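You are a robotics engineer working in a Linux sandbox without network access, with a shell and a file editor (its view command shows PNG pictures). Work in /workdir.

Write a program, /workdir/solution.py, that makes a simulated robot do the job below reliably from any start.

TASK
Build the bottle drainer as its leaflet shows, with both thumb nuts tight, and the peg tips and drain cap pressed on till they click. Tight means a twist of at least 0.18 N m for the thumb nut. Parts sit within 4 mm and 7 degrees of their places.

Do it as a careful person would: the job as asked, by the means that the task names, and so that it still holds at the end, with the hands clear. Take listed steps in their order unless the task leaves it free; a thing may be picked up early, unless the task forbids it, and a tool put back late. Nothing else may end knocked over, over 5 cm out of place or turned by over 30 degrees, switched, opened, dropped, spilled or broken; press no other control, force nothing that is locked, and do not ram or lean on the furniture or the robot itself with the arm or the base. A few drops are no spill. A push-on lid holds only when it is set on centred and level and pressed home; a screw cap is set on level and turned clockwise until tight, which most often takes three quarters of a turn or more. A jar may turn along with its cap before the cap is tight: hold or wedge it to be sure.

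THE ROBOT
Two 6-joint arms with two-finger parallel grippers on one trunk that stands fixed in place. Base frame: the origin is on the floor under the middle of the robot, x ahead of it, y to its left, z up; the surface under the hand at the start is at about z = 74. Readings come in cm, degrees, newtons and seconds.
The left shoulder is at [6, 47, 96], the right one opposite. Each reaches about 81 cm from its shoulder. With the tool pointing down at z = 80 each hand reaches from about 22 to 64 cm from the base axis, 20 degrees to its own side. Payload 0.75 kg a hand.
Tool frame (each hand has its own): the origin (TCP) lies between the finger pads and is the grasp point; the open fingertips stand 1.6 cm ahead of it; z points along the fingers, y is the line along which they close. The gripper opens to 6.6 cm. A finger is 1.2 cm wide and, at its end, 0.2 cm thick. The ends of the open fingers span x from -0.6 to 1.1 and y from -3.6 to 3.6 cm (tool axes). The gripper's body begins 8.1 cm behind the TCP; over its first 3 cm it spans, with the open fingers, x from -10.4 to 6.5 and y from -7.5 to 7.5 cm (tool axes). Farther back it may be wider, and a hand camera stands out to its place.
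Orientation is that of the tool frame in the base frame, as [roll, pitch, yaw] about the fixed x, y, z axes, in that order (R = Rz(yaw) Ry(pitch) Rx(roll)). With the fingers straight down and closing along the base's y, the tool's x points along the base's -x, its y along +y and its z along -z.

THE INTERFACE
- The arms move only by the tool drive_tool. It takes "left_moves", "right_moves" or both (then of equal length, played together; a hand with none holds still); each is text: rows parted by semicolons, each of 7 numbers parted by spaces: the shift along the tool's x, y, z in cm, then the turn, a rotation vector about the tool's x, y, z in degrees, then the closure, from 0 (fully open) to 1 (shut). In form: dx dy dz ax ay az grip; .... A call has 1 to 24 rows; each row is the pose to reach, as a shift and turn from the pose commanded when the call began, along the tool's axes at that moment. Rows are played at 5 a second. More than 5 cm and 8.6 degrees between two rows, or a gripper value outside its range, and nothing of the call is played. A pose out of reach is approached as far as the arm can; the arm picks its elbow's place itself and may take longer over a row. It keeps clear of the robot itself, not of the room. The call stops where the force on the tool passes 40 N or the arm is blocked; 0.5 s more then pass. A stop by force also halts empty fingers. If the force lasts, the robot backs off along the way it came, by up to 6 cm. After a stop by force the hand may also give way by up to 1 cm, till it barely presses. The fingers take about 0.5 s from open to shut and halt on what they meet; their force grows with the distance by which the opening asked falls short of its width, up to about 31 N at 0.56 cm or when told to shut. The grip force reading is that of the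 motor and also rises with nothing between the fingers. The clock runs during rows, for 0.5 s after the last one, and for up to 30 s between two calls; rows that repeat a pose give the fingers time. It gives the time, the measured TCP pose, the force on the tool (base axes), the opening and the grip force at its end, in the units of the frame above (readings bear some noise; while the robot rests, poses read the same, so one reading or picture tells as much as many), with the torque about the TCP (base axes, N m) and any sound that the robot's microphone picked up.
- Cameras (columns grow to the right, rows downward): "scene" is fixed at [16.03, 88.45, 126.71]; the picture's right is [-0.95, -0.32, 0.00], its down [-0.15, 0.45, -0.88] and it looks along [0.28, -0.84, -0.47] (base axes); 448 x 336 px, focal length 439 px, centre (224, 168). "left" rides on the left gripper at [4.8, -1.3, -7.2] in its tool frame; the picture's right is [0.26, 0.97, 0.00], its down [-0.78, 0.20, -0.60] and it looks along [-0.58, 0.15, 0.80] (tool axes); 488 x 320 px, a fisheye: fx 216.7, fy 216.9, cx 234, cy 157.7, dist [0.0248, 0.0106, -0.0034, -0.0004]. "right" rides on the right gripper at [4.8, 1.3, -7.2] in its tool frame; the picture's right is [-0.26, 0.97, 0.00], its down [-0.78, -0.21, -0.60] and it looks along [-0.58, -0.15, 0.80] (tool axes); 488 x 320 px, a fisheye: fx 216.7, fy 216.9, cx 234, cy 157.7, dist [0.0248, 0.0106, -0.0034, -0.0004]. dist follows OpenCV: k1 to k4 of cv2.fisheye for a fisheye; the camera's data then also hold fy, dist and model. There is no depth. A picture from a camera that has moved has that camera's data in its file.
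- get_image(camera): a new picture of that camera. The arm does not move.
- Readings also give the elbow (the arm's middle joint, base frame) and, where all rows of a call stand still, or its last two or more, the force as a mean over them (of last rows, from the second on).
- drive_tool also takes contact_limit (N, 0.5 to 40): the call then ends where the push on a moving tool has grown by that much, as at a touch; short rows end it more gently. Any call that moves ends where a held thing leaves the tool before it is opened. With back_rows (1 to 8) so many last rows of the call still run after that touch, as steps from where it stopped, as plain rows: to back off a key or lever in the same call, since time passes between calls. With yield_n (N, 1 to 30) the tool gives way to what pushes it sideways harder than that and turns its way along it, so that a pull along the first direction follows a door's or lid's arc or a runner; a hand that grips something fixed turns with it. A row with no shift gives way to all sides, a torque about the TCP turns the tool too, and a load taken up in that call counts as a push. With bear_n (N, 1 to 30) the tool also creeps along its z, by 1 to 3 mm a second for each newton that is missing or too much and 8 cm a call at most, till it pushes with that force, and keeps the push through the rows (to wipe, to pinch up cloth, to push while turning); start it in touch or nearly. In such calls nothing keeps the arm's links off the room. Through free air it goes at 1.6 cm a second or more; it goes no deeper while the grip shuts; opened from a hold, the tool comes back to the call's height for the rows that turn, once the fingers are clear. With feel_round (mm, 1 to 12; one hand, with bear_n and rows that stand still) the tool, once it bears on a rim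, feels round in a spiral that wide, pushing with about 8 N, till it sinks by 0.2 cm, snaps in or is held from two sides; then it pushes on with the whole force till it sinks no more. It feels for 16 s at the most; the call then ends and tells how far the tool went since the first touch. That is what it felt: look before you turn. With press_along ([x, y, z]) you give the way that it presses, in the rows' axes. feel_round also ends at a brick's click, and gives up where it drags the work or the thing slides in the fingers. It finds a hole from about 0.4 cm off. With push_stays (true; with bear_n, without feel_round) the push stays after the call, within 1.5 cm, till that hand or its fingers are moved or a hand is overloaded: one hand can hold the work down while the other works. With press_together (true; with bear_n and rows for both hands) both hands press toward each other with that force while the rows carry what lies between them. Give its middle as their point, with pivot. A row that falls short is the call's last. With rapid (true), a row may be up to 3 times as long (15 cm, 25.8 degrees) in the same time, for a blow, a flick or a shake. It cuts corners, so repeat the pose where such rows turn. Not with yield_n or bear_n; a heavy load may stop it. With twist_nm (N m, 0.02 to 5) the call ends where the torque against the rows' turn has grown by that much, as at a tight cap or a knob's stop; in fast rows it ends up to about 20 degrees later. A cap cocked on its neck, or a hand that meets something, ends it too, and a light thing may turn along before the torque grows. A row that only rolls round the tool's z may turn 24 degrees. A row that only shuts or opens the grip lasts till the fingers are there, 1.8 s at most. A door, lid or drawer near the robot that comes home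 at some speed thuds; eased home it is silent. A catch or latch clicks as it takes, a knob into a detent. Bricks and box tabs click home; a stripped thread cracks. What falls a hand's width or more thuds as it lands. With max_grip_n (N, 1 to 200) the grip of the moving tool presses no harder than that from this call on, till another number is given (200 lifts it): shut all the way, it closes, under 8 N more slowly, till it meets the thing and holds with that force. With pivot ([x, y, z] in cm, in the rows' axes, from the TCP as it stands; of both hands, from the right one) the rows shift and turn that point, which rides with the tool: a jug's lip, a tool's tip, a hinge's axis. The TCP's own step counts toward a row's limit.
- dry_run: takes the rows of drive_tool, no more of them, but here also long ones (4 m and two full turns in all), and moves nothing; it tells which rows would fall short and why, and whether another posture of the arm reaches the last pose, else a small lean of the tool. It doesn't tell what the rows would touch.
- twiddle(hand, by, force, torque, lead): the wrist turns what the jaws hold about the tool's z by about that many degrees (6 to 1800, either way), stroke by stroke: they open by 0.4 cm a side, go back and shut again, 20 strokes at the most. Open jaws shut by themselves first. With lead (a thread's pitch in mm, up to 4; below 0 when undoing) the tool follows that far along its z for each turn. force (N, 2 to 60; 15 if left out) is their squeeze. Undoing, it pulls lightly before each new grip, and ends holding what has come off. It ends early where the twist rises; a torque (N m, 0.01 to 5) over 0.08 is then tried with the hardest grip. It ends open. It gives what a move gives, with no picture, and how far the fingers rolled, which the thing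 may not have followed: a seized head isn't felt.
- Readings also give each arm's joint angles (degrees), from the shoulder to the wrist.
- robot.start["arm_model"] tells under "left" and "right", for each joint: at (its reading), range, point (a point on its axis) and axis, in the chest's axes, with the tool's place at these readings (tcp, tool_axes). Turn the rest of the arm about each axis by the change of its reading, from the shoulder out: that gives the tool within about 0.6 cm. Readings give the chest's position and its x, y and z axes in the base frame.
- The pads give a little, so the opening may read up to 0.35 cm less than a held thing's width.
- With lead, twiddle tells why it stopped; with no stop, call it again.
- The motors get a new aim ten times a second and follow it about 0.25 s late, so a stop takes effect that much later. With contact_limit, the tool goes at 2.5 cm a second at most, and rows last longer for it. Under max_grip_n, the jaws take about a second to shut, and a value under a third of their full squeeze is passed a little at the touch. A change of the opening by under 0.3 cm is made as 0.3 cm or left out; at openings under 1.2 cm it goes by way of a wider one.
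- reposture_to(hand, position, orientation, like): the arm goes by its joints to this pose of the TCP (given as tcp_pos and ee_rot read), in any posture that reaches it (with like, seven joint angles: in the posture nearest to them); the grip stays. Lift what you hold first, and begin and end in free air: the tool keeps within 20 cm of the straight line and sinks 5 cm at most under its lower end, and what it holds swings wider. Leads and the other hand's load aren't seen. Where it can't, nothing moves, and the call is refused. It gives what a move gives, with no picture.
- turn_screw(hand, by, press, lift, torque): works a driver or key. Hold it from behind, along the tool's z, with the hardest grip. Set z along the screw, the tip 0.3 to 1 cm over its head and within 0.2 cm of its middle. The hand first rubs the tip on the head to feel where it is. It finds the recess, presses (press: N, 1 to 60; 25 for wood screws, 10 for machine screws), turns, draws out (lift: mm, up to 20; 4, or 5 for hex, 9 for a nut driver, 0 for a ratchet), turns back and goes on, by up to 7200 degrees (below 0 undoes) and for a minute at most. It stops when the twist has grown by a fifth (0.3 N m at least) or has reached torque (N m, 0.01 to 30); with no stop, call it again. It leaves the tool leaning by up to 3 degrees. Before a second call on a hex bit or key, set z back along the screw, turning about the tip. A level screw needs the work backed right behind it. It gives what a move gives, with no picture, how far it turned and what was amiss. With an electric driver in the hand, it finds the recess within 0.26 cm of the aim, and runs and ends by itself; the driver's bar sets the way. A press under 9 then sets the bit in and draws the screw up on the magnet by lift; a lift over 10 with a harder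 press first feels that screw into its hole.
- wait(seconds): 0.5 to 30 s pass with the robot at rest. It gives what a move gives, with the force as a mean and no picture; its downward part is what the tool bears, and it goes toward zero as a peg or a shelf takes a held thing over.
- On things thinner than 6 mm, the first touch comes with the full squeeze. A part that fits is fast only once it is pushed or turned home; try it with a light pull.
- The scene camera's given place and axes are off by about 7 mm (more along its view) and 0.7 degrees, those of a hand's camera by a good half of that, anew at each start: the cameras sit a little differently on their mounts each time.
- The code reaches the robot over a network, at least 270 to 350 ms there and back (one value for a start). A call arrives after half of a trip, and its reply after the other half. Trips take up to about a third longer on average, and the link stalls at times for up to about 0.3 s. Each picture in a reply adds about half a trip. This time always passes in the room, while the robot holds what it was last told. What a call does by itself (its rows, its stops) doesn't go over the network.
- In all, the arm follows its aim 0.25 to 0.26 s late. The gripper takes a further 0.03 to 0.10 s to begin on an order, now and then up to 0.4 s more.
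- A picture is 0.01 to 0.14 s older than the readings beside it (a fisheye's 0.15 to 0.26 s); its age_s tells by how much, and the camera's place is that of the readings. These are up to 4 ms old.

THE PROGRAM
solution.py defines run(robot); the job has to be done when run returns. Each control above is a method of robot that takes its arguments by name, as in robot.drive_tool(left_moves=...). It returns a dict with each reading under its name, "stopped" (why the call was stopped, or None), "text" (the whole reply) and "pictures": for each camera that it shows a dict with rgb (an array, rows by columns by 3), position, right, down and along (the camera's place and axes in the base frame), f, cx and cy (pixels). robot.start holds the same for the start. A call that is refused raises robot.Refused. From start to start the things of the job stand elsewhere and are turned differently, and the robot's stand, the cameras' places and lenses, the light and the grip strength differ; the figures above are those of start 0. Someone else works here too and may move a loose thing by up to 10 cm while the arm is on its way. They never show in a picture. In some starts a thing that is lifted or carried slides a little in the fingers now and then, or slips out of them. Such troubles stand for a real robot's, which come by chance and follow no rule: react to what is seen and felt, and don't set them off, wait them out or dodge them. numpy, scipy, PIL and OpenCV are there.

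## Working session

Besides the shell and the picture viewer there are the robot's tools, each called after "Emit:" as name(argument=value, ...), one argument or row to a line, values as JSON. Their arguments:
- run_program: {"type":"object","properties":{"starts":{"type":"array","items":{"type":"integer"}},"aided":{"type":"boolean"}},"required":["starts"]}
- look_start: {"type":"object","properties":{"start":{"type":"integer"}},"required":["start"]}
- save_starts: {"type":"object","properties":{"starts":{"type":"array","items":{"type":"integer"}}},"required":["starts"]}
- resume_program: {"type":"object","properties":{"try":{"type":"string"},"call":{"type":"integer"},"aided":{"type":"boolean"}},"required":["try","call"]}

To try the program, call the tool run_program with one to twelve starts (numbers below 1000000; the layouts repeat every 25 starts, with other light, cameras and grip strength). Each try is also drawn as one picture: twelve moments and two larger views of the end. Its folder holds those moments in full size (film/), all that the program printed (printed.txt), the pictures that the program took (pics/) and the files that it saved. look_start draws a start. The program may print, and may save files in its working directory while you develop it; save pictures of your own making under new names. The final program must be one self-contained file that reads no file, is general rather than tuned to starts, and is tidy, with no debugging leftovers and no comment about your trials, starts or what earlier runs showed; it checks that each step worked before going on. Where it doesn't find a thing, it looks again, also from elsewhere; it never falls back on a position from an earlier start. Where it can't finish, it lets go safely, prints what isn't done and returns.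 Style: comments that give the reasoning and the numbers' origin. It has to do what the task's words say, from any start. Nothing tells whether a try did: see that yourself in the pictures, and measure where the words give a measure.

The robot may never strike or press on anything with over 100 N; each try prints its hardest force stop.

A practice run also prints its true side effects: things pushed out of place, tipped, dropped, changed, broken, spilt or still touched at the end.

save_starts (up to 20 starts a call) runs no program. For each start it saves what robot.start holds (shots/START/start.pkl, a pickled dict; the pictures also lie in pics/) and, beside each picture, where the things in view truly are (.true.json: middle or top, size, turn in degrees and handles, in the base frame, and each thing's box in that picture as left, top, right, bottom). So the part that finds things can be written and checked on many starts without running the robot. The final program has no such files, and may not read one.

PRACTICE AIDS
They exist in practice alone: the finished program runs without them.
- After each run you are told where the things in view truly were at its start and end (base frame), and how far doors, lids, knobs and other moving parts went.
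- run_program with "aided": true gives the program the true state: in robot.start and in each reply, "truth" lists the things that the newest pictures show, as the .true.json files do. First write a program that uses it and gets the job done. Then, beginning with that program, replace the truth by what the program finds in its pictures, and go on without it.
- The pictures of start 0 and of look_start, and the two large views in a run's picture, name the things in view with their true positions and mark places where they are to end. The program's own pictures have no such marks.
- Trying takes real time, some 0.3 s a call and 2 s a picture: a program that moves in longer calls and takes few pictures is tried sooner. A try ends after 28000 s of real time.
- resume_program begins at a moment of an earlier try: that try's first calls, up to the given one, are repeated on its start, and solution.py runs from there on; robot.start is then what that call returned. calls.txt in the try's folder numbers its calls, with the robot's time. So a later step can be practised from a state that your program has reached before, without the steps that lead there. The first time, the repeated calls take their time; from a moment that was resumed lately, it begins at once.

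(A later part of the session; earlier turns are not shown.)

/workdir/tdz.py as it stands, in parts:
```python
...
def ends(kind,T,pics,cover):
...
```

View /workdir/v/a.png

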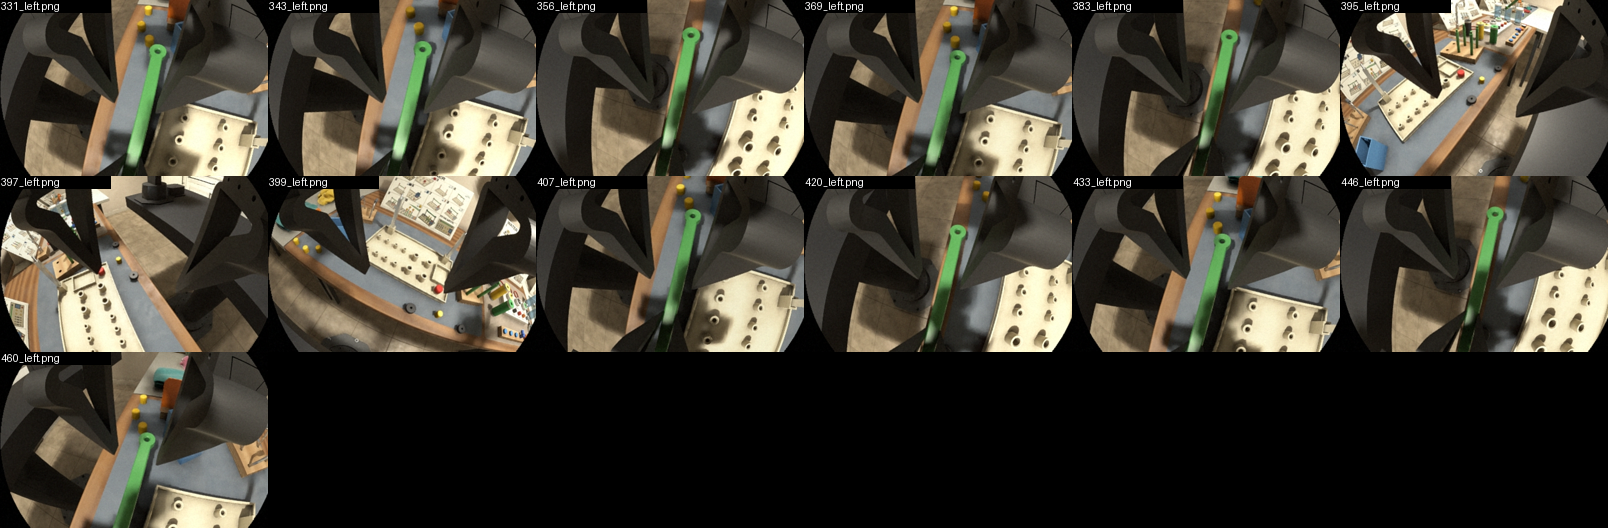

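View /workdir/runs/023_start153/film.png

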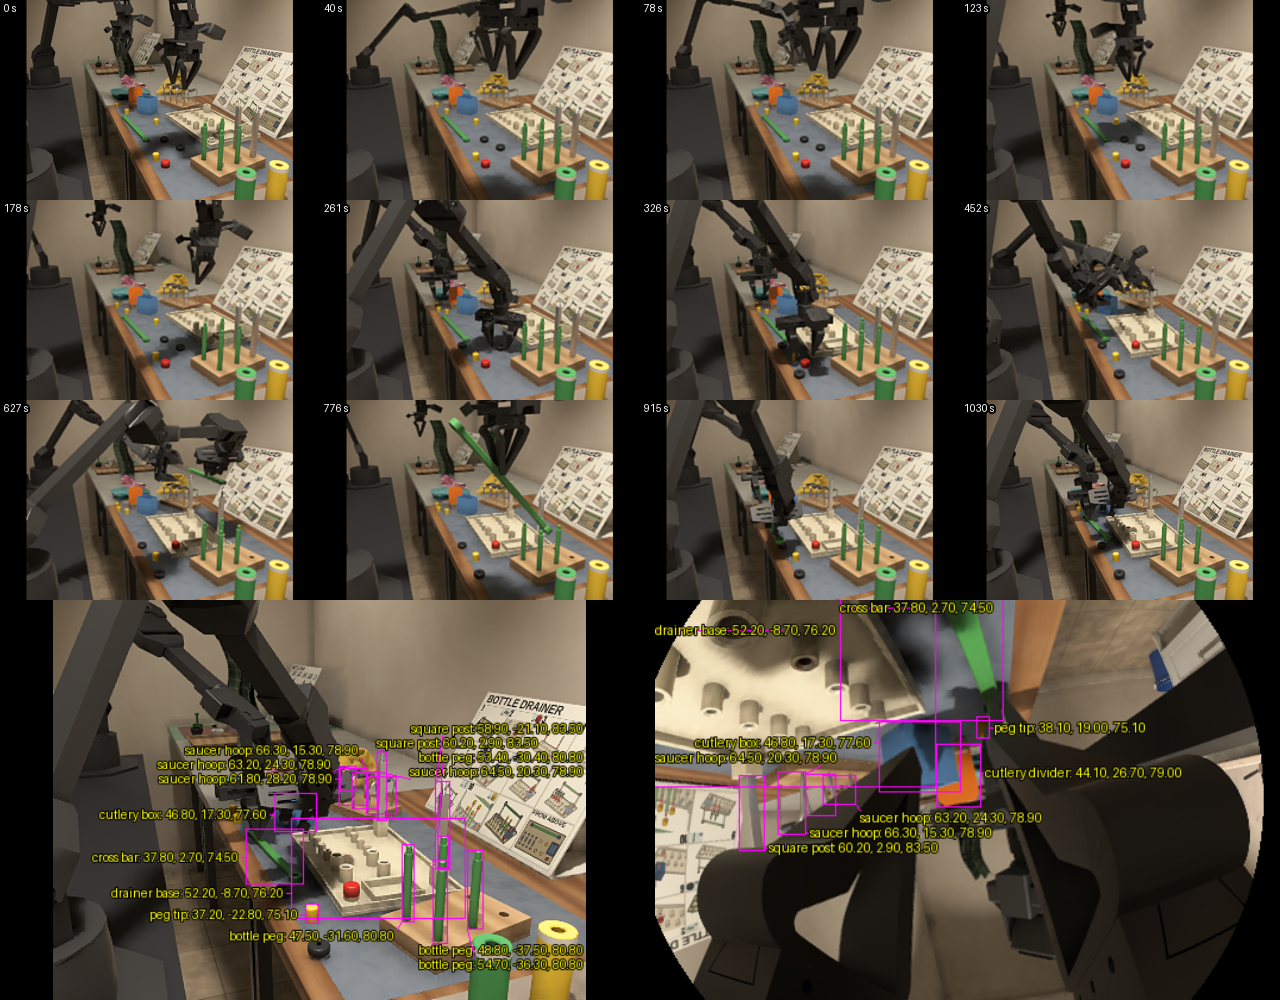

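```bash
cd /workdir && grep -n "^class Hands" solution.py && sed -n "$(grep -n '^class Hands' solution.py | cut -d: -f1),1985p" solution.py; grep -n "def withdraw" -A60 solution.py
```

```text
1770:class Hands(Planner):
class Hands(Planner):
    """Takes, carries and lets go of parts."""
    last_place = None  # where a hand last went for something

    def stand_off(self, arm, tool, solid, width):
        """The best pose near a grip to come from or go to, with the open fingers sliding in their own plane."""
        angle, length = grid(np.arange(-60, 61, 15), (4, 5, 7, 10))
        ways = -length[:, None] * (tool @ turn('y', angle))[:, :3, 2]
        q = arm.solve(shift(np.linspace(ways / 8, ways, 8)) @ tool)
        gap = self.clearance(arm, q.reshape(-1, 6), solid, width).reshape(8, -1)
        merit = (10 * np.minimum(gap.min(0), 0.3) + np.minimum(gap[-1], 1.5) + np.minimum(arm.slack(q).min(0), 0)
                 - 0.1 * abs(length - 5) - abs(angle) / 100 + 0.5 * ways[:, 2] / length)
        return shift(ways[merit.argmax()]) @ tool

    def fit_held(self, arm, pictures, slip):
        """Fit the part in a hand. It may have slid down between the fingers, or swung about the line between them.

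        Both are rare, and a wrong guess can gain 0.1 of the outline by chance, so such guesses bear a handicap.
        """
        kind, cover = arm.held.kind, Solid(self.scene.pieces())
        pivot = arm.tool() @ turn('y', heading(arm.tool()[2, 2::-2]))  # its z points up
        # The tilt of a short part hardly shows. One that is held by a stud or wire may spin, while the fingers
        # set the box's heading better than its gleaming sides tell it.
        spin = 6 if arm.leg.width == 0.6 else 0 if kind is BOX else 1.2
        sizes = 0.3, 0.2, 0.3, 0.8, 2.5 if kind in SMALL else 4, spin
        guesses = [(shift(-drop * EZ), 0.04 * (drop > 0)) for drop in np.arange(0, min(kind.height / 4, 1.3), 0.6)]
        guesses += [(pivot @ turn('y', swing) @ inv(pivot), 0.2) for swing in (-14, 14)]
        fits = [fit_thing(kind, guess @ arm.part(), pictures, sizes, pivot, cover, slip) for guess, _ in guesses]
        return fits[np.argmax([fit[1] - handicap for fit, (_, handicap) in zip(fits, guesses)])] + (pivot,)

    def fit_lying(self, thing, T, picture):
        """Fit a part where it was last seen; gives its pose and the share of its outline that speaks for it.

        One without a rack may have been pushed since, and then its old outline can still be met in part. So it bears
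        a handicap of 0.1, unless the scene has just been looked at again.
        """
        cover = Solid(self.scene.pieces([thing]))
        if thing.kind is BAR and abs(pushed_along(T, [picture], cover)) > 2:
            return T, 0
        T, share, _ = fit_thing(thing.kind, T, [picture], thing.play(), None, cover)
        return T, share - 0.1 * (thing.holder is None and not self.whim)

    def take(self, thing, leg, giver=None):
        """Look at a part from close by, then grip it where it is seen."""
        arm, kind, width = leg.arm, thing.kind, leg.width + WIDE
        self.last_place = leg.start[:3, 3]
        tool = leg.start @ leg.grasp
        off = self.stand_off(arm, tool, self.obstacles(giver and arm), width)
        q, way_back = arm.solve(np.array([off, tool])), (off - tool)[:3, 3]
        if not giver:
            self.make_room(arm, q, width)
        arm.jaws(width, rows=0)
        self.travel(arm, q[0], rest=2)
        offered, picture = giver and giver.part(), self.snap(arm)
        if giver:
            seen, share = self.fit_held(giver, [picture], 1.0)[:2]
            T, giver.grasp = seen @ inv(offered) @ leg.start, inv(giver.tool()) @ seen
        elif kind is BASE:
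            T, share = self.scene.base.pose, picture.share
        else:
            T, share = self.fit_lying(thing, leg.start, picture)
        tool = T @ leg.grasp
        if share < sure(kind):
            raise Failed('the %s is not where it was' % kind.name)
        if self.clearance(arm, arm.solve(tool[None]), self.obstacles(arm, [thing]), width) < -0.45:
            raise Failed('there is no room to grip the %s' % kind.name)
        arm.slide(shift(0.5 * way_back) @ tool, 0.7)
        arm.creep(tool, 0.5)
        arm.grip(kind, leg.width)
        arm.leg = leg
        arm.grasp = shift((inv(arm.tool()) @ tool)[:3, 3] * (1, 0, 1)) @ inv(leg.grasp)  # the fingers centre it

    def lift(self, thing, leg):
        """Draw a part straight up: at least 3 cm, which frees it from its rack, and up to 6.5 cm where the arm can.

        In a rack it is first stood upright, since a leaning part can wedge in its hole and take the rack along.
        """
        arm, tool = leg.arm, leg.arm.tool(leg.arm.goal)
        arm.held, thing.origin, thing.pose = thing, thing.pose, None
        if thing.holder:
            tool = erect(arm.part()) @ tool
            arm.slide(shift(0.1 * EZ) @ tool, 0.35)
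        q = arm.solve(shift(np.arange(0.5, 6.6, 0.5)[:, None] * EZ) @ tool)
        gap = self.clearance(arm, q, self.obstacles(arm), leg.width)
        good = (arm.slack(q) > 0) & (gap > min(gap[5], 2) - 0.1) | (np.arange(len(q)) < 6)
        arm.follow(q[:good.cumprod().sum()])

    def let_go(self, arm, thing):
        """Open the fingers a little and draw the hand off the thing."""
        width = arm.width + 0.1 + AJAR
        solid = Solid(self.obstacles(arm, [thing]).pieces + thing.kind.solid.at(arm.part()))
        arm.jaws(width)
        arm.held = None
        arm.slide(self.stand_off(arm, arm.tool(arm.goal), solid, width), 0.8, rest=1)

    def hand_over(self, thing, first, second):
        giver = first.arm
        q = giver.solve(first.end @ inv(giver.grasp))
        self.make_room(giver, [q], first.width, thing.kind, giver.grasp)
        self.travel(giver, q, rest=2)
        self.take(thing, second._replace(start=giver.part() @ inv(first.end) @ second.start), giver)
        second.arm.held = thing
        self.let_go(giver, thing)

    def set_down(self, thing, leg):
        arm, tool = leg.arm, leg.end @ inv(leg.arm.grasp)
        self.make_room(arm, [arm.solve(tool)], leg.width + AJAR)
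        self.travel(arm, arm.solve(shift(1.5 * EZ) @ tool))
        arm.slide(shift(-0.05 * EZ) @ tool, 0.4, rest=1)
        self.let_go(arm, thing)
        thing.pose, thing.holder = leg.end, None

    def fetch(self, thing, legs):
        """Follow a route until the part is in the hand of its last leg."""
        if not legs:
            raise Failed('no hand can take the %s there' % thing.kind.name)
        if thing.pose is not None:
            self.take(thing, legs[0])
            self.lift(thing, legs[0])
        if len(legs) == 2 and legs[0].end[2, 3] > TABLE + 1:
            self.hand_over(thing, *legs)
        elif len(legs) == 2:
            self.set_down(thing, legs[0])
            self.fetch(thing, legs[1:])
        return legs[-1]

    def put_away(self, arm):
        """Set the part in a hand down: where it lay, or on a free spot of the mat."""
        thing = arm.held
        spots = self.free_spots(thing, np.array([36, 15 * arm.sign]), 10)
        if thing.holder is None and self.scene.is_free(thing.kind, thing.origin):
            spots.insert(0, thing.origin)
        legs = next((legs for spot in spots if (legs := self.route(thing, spot, 2)[1])), [])
        self.set_down(thing, self.fetch(thing, legs))
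        self.last_place = thing.pose[:3, 3]

    def stand_up(self, thing):
        """Take a fallen part from as near its top as can be, and set it down as nearly upright as the arm can."""
        kind, handling, solid = thing.kind, HANDLING[thing.kind], self.obstacles(but=[thing])
        aslant = np.maximum(between(handling.grasps[:, :3, 2], -EZ) - 45, 0) / 15
        takes = {arm: self.takes(arm, thing, solid) for arm in self.arms}
        arm = min(takes, key=lambda each: (takes[each][0] + aslant).min())
        k = (takes[arm][0] + aslant).argmin()
        if takes[arm][0][k] == np.inf:
            raise Failed('no hand can take the fallen %s' % kind.name)
        tools = attitude(*grid(np.arange(0, 71, 5), np.arange(0, 360, 20), np.arange(0, 360, 30)))
        turned = tools @ inv(handling.grasps[k])
        turned[:, :3, 3] = 0
        turned[:, 2, 3] = -kind.lowest(turned)
        spots = self.free_spots(thing, np.array([34, 18 * arm.sign]), 5)
        ends = (np.reshape(spots, (-1, 1, 4, 4)) @ turned).reshape(-1, 4, 4)
        q = arm.solve(ends @ handling.grasps[k])
        q, ends = (each[arm.slack(q) > 6] for each in (q, ends))
        if not len(q):
            raise Failed('there is no place to stand the fallen %s up' % kind.name)
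        room = self.clearance(arm, q, solid, handling.widths[k] + AJAR)
        end = ends[np.argmax(ends[:, 2, 2] + 5 * np.minimum(room, 0.1))]
        leg = Leg(arm, k, handling.grasps[k], handling.widths[k], takes[arm][1][k], end)
        self.set_down(thing, self.fetch(thing, [leg]))
        self.scene.things.remove(thing)  # it may have tipped either way
        self.last_place = end[:3, 3]

    def slide_base(self):
        """Draw the base nearer by one of its sockets, after moving small parts out of its way."""
        goal, in_the_way, space = self.base_goal()
        base = self.scene.base
        if displacement(goal, base.pose) < 1:
            return
        for thing in in_the_way:
            self.set_down(thing, self.fetch(thing, self.parking(thing, goal, space)))
        legs = self.route(base, goal, 3)[1]
        if not legs:
            return
        leg, = legs
        self.take(base, leg)
        self.make_room(leg.arm, leg.arm.line(goal @ leg.grasp, 2), leg.width)
        leg.arm.slide(goal @ leg.grasp, 0.4)
        self.base_touched()
        moved = leg.arm.tool() @ leg.arm.grasp
        self.stands[-1] = np.r_[moved[:2, 3], heading(moved[:3, 0])]
        self.scene.move_base(flat(*self.stands[-1]))
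        leg.arm.follow([leg.arm.q])
        self.let_go(leg.arm, base)
        for roll in (60, -60):
            self.look_down(leg.arm, *moved[:2, 3], roll)
            self.snap(leg.arm, searching=True)

    def bring_forward(self):
        """Move the small parts that the finished rail would cut off, or make much harder to take."""
        base = self.scene.base.pose
        for thing in self.scene.of(NUT) + self.scene.of(BOX) + self.scene.of(TIP):
            now = min(AWKWARD, *(self.takes(arm, thing, self.obstacles(but=[thing]))[0].min() for arm in self.arms))
            if self.cost_later(thing, thing.pose, base) > now + 1.2 and (legs := self.parking(thing, base, ())):
                self.set_down(thing, self.fetch(thing, legs))


# ---------------------------------------------------------------- fitting parts

RESTS_ON = {BAR: POST, NUT: POST, DIVIDER: BOX, TIP: PEG}
CLICKING = CAP, TIP
TWIST = 0.25  # N m: the 0.18 that the task asks for, and a margin for the arm's rough sense of torque
KNOB = HANDLING[NUT].widths[0]
THREAD = 6 * 360 + 20  # a nut is down after six turns of 1 mm, and 20 degrees more give the twist asked for
NOTCH = 4  # degrees between the poses of a stroke; on a seated nut each of them adds about 0.04 N m


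def feet(kind):
    """The points with which a part enters its seat."""
    return np.outer({BAR: (-12, 12), HOOP: (-3.75, 3.75)}.get(kind, 0), EX)


def leeway(kind):
    """How far over its place a part counts as set in: the task's 4 mm, and for a nut its thread besides."""
    return 1.0 if kind is NUT else 0.4


2290:    def withdraw(self, arm):
2291-        """Bring an arm home after any trouble, with its part if it still has it."""
2292-        arm.play(np.zeros((2, 6)))
2293-        if (thing := arm.held) and (arm.width < 0.15 or arm.closure < 1):  # it has slipped out, or was let go
2294-            self.last_place, arm.held = arm.part()[:3, 3], None
2295-            if thing.pose is None and not self.other(arm).held:
2296-                thing.pose = thing.origin
2297-                self.scene.things.remove(thing)
2298-                self.scene.missing.append(thing)
2299-        if span(arm.goal, self.home(arm)) > 3:
2300-            if not arm.held and arm.closure == 1:
2301-                arm.jaws(arm.width + AJAR)
2302-            try:
2303-                self.travel(arm, self.home(arm))
2304-            except Failed:
2305-                arm.slide(self.stand_off(arm, arm.tool(), self.obstacles(arm), arm.width), 0.8)
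2306-                self.travel(arm, self.home(arm))
2307-
2308-    def recover(self, let_go):
2309-        """Bring both hands up and clear, and find out how things lie where the trouble was."""
2310-        for arm in self.arms:
2311-            self.withdraw(arm)
2312-        for arm in self.arms:
2313-            if arm.held and let_go:
2314-                self.put_away(arm)
2315-        if self.last_place is not None:
2316-            self.look_again(self.last_place)
2317-
2318-    def insist(self, step, *arguments):
2319-        """Try a step till it works, and tell whether it did. A part that failed twice is set down and taken anew."""
2320-        for attempt in range(self.ATTEMPTS):
2321-            self.whim = min(0.5 * attempt, 1.5)
2322-            try:
2323-                if attempt:
2324-                    self.recover(attempt > 1 and any(arm.held and arm.held.holder is None for arm in self.arms))
2325-                step(*arguments)
2326-                return True
2327-            except (Failed, self.robot.Refused) as trouble:
2328-                print('Trying again:' if attempt + 1 < self.ATTEMPTS else 'Giving up:', trouble)
2329-        return False
2330-
2331-    def set_up(self):
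2332-        """Have the base where the hands reach it well, and the small parts where the rail will not cut them off."""
2333-        self.slide_base()
2334-        self.chosen_stand = self.scene.base.pose
2335-
2336-    def choose(self, kind, place):
2337-        """The part for a place and its route: the one in a hand or already in this seat, or else the handiest."""
2338-        handling, goal = HANDLING[kind], self.scene.base.pose @ place
2339-        held = [arm.held for arm in self.arms if arm.held]
2340-        loose = [thing for thing in self.scene.of(kind) if thing.place is None]
2341-        things = held or self.scene.loose_at(kind, place)
2342-        if held and held[0].kind is not kind:
2343-            raise Failed('a hand still holds the %s' % held[0].kind.name)
2344-        if not loose:
2345-            raise Failed('no %s was found' % kind.name)
2346-        if not things and any(thing.fallen() for thing in loose):
2347-            handling.allow(handling.spots + handling.spare)
2348-        things = things or [thing for thing in loose if not (thing.fallen() and kind in (*SMALL, BOX))]
2349-        if not things:
2350-            self.stand_up(loose[0])
```

```bash
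cd /workdir && python - <<'E'
import cv2,glob,numpy as np
im=[]
for s in (146,147,148,150,151,152,154,155,157,158,156):
    fs=sorted(glob.glob(f'runs/023_start{s}/pics/*_right.png'),key=lambda f:int(f.split('/')[-1].split('_')[0]))
    i=cv2.imread(fs[-3]); cv2.putText(i,str(s),(8,26),0,0.9,(0,255,255),2); im.append(i)
im.append(0*im[0])
cv2.imwrite('v/ends.png',np.vstack([np.hstack(im[k:k+3]) for k in (0,3,6,9)]))
E
cmp solution.py runs/023_start158/solution.py && echo "solution.py is the file that was tried"
```

```text
solution.py is the file that was tried
```

View /workdir/v/ends.png

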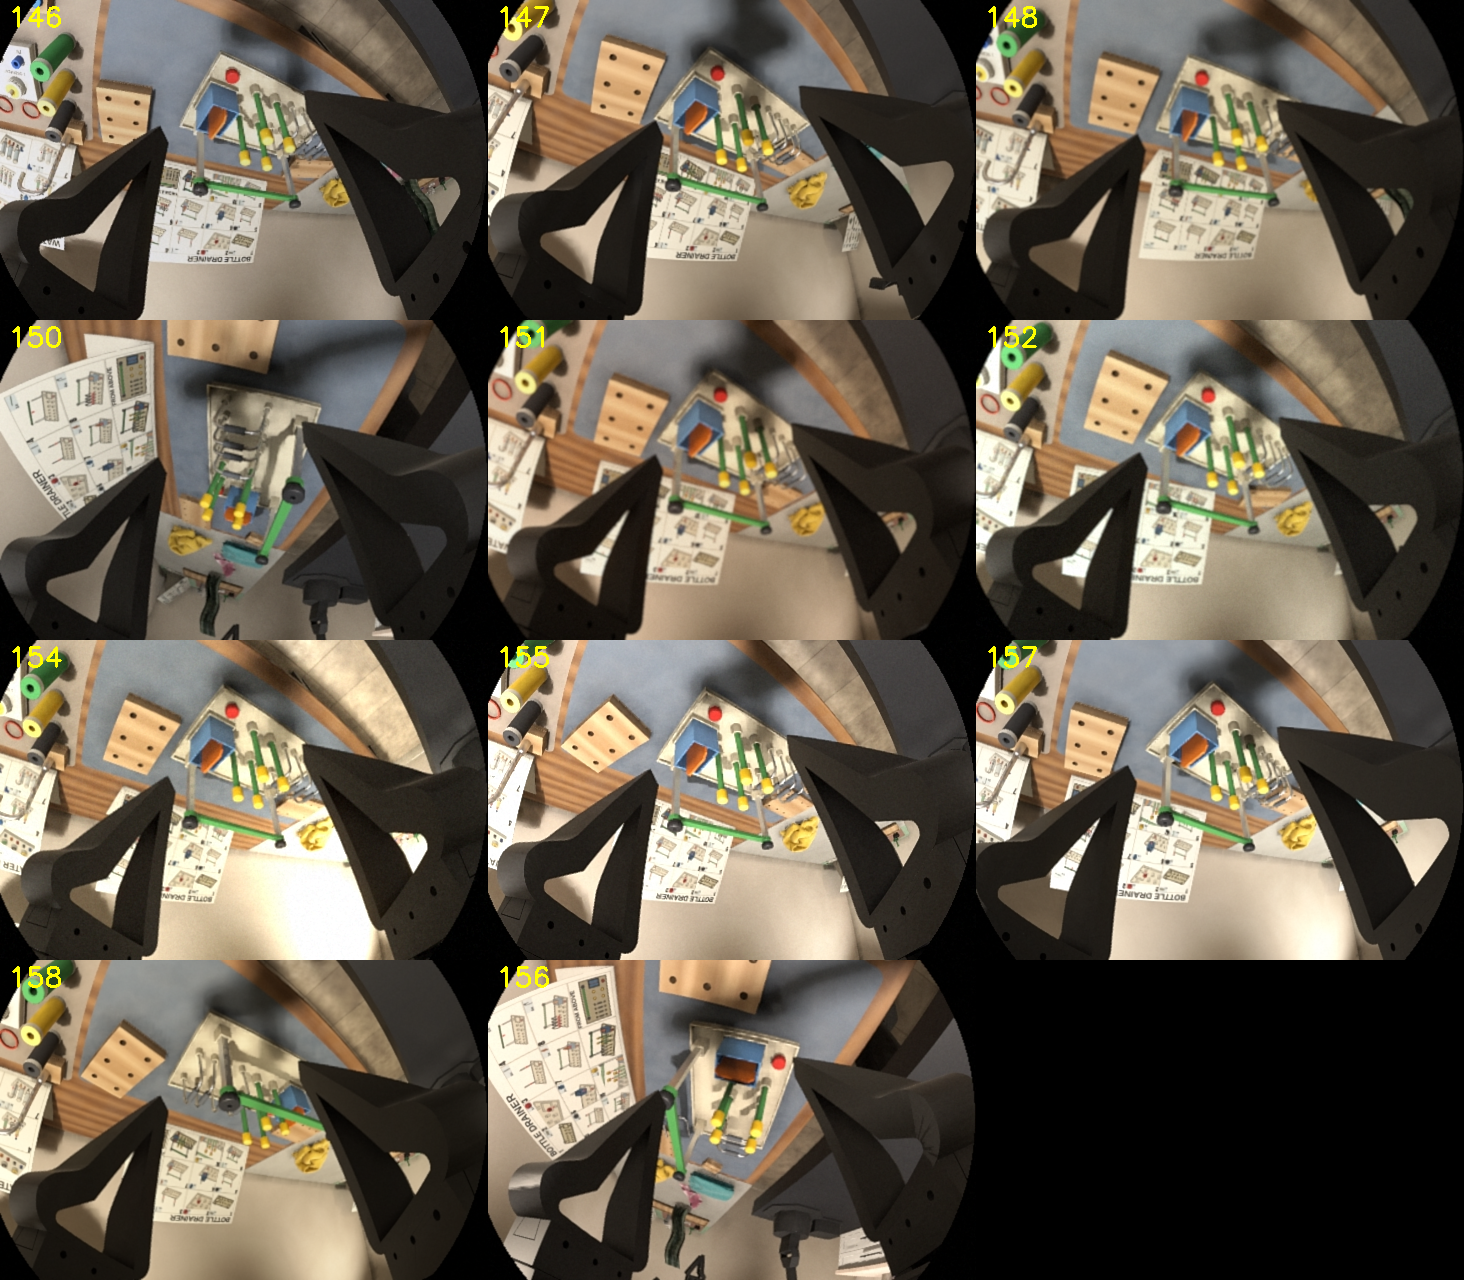

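View /workdir/runs/023_start156/film.png

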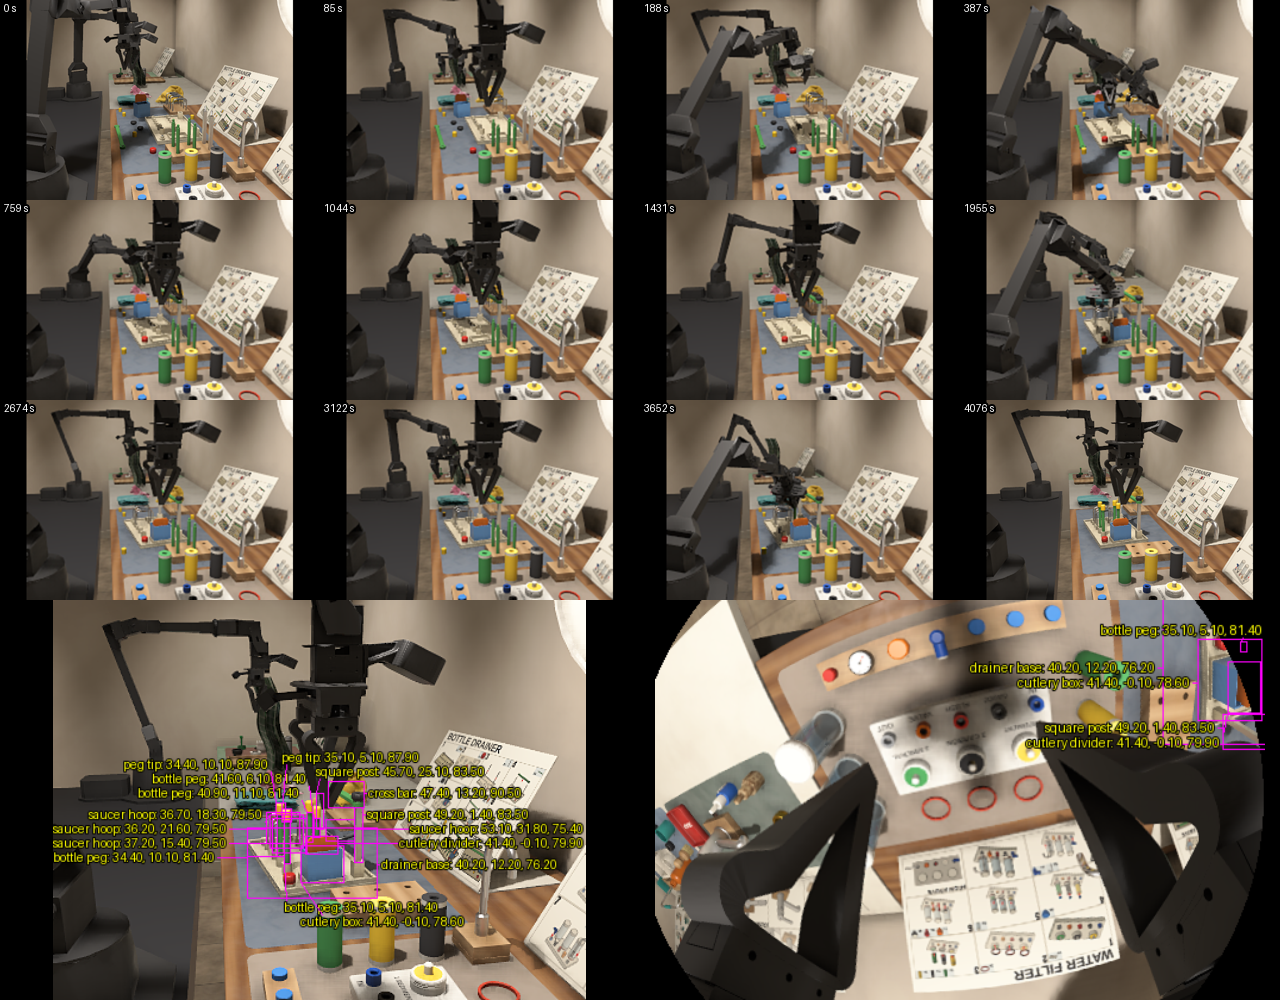

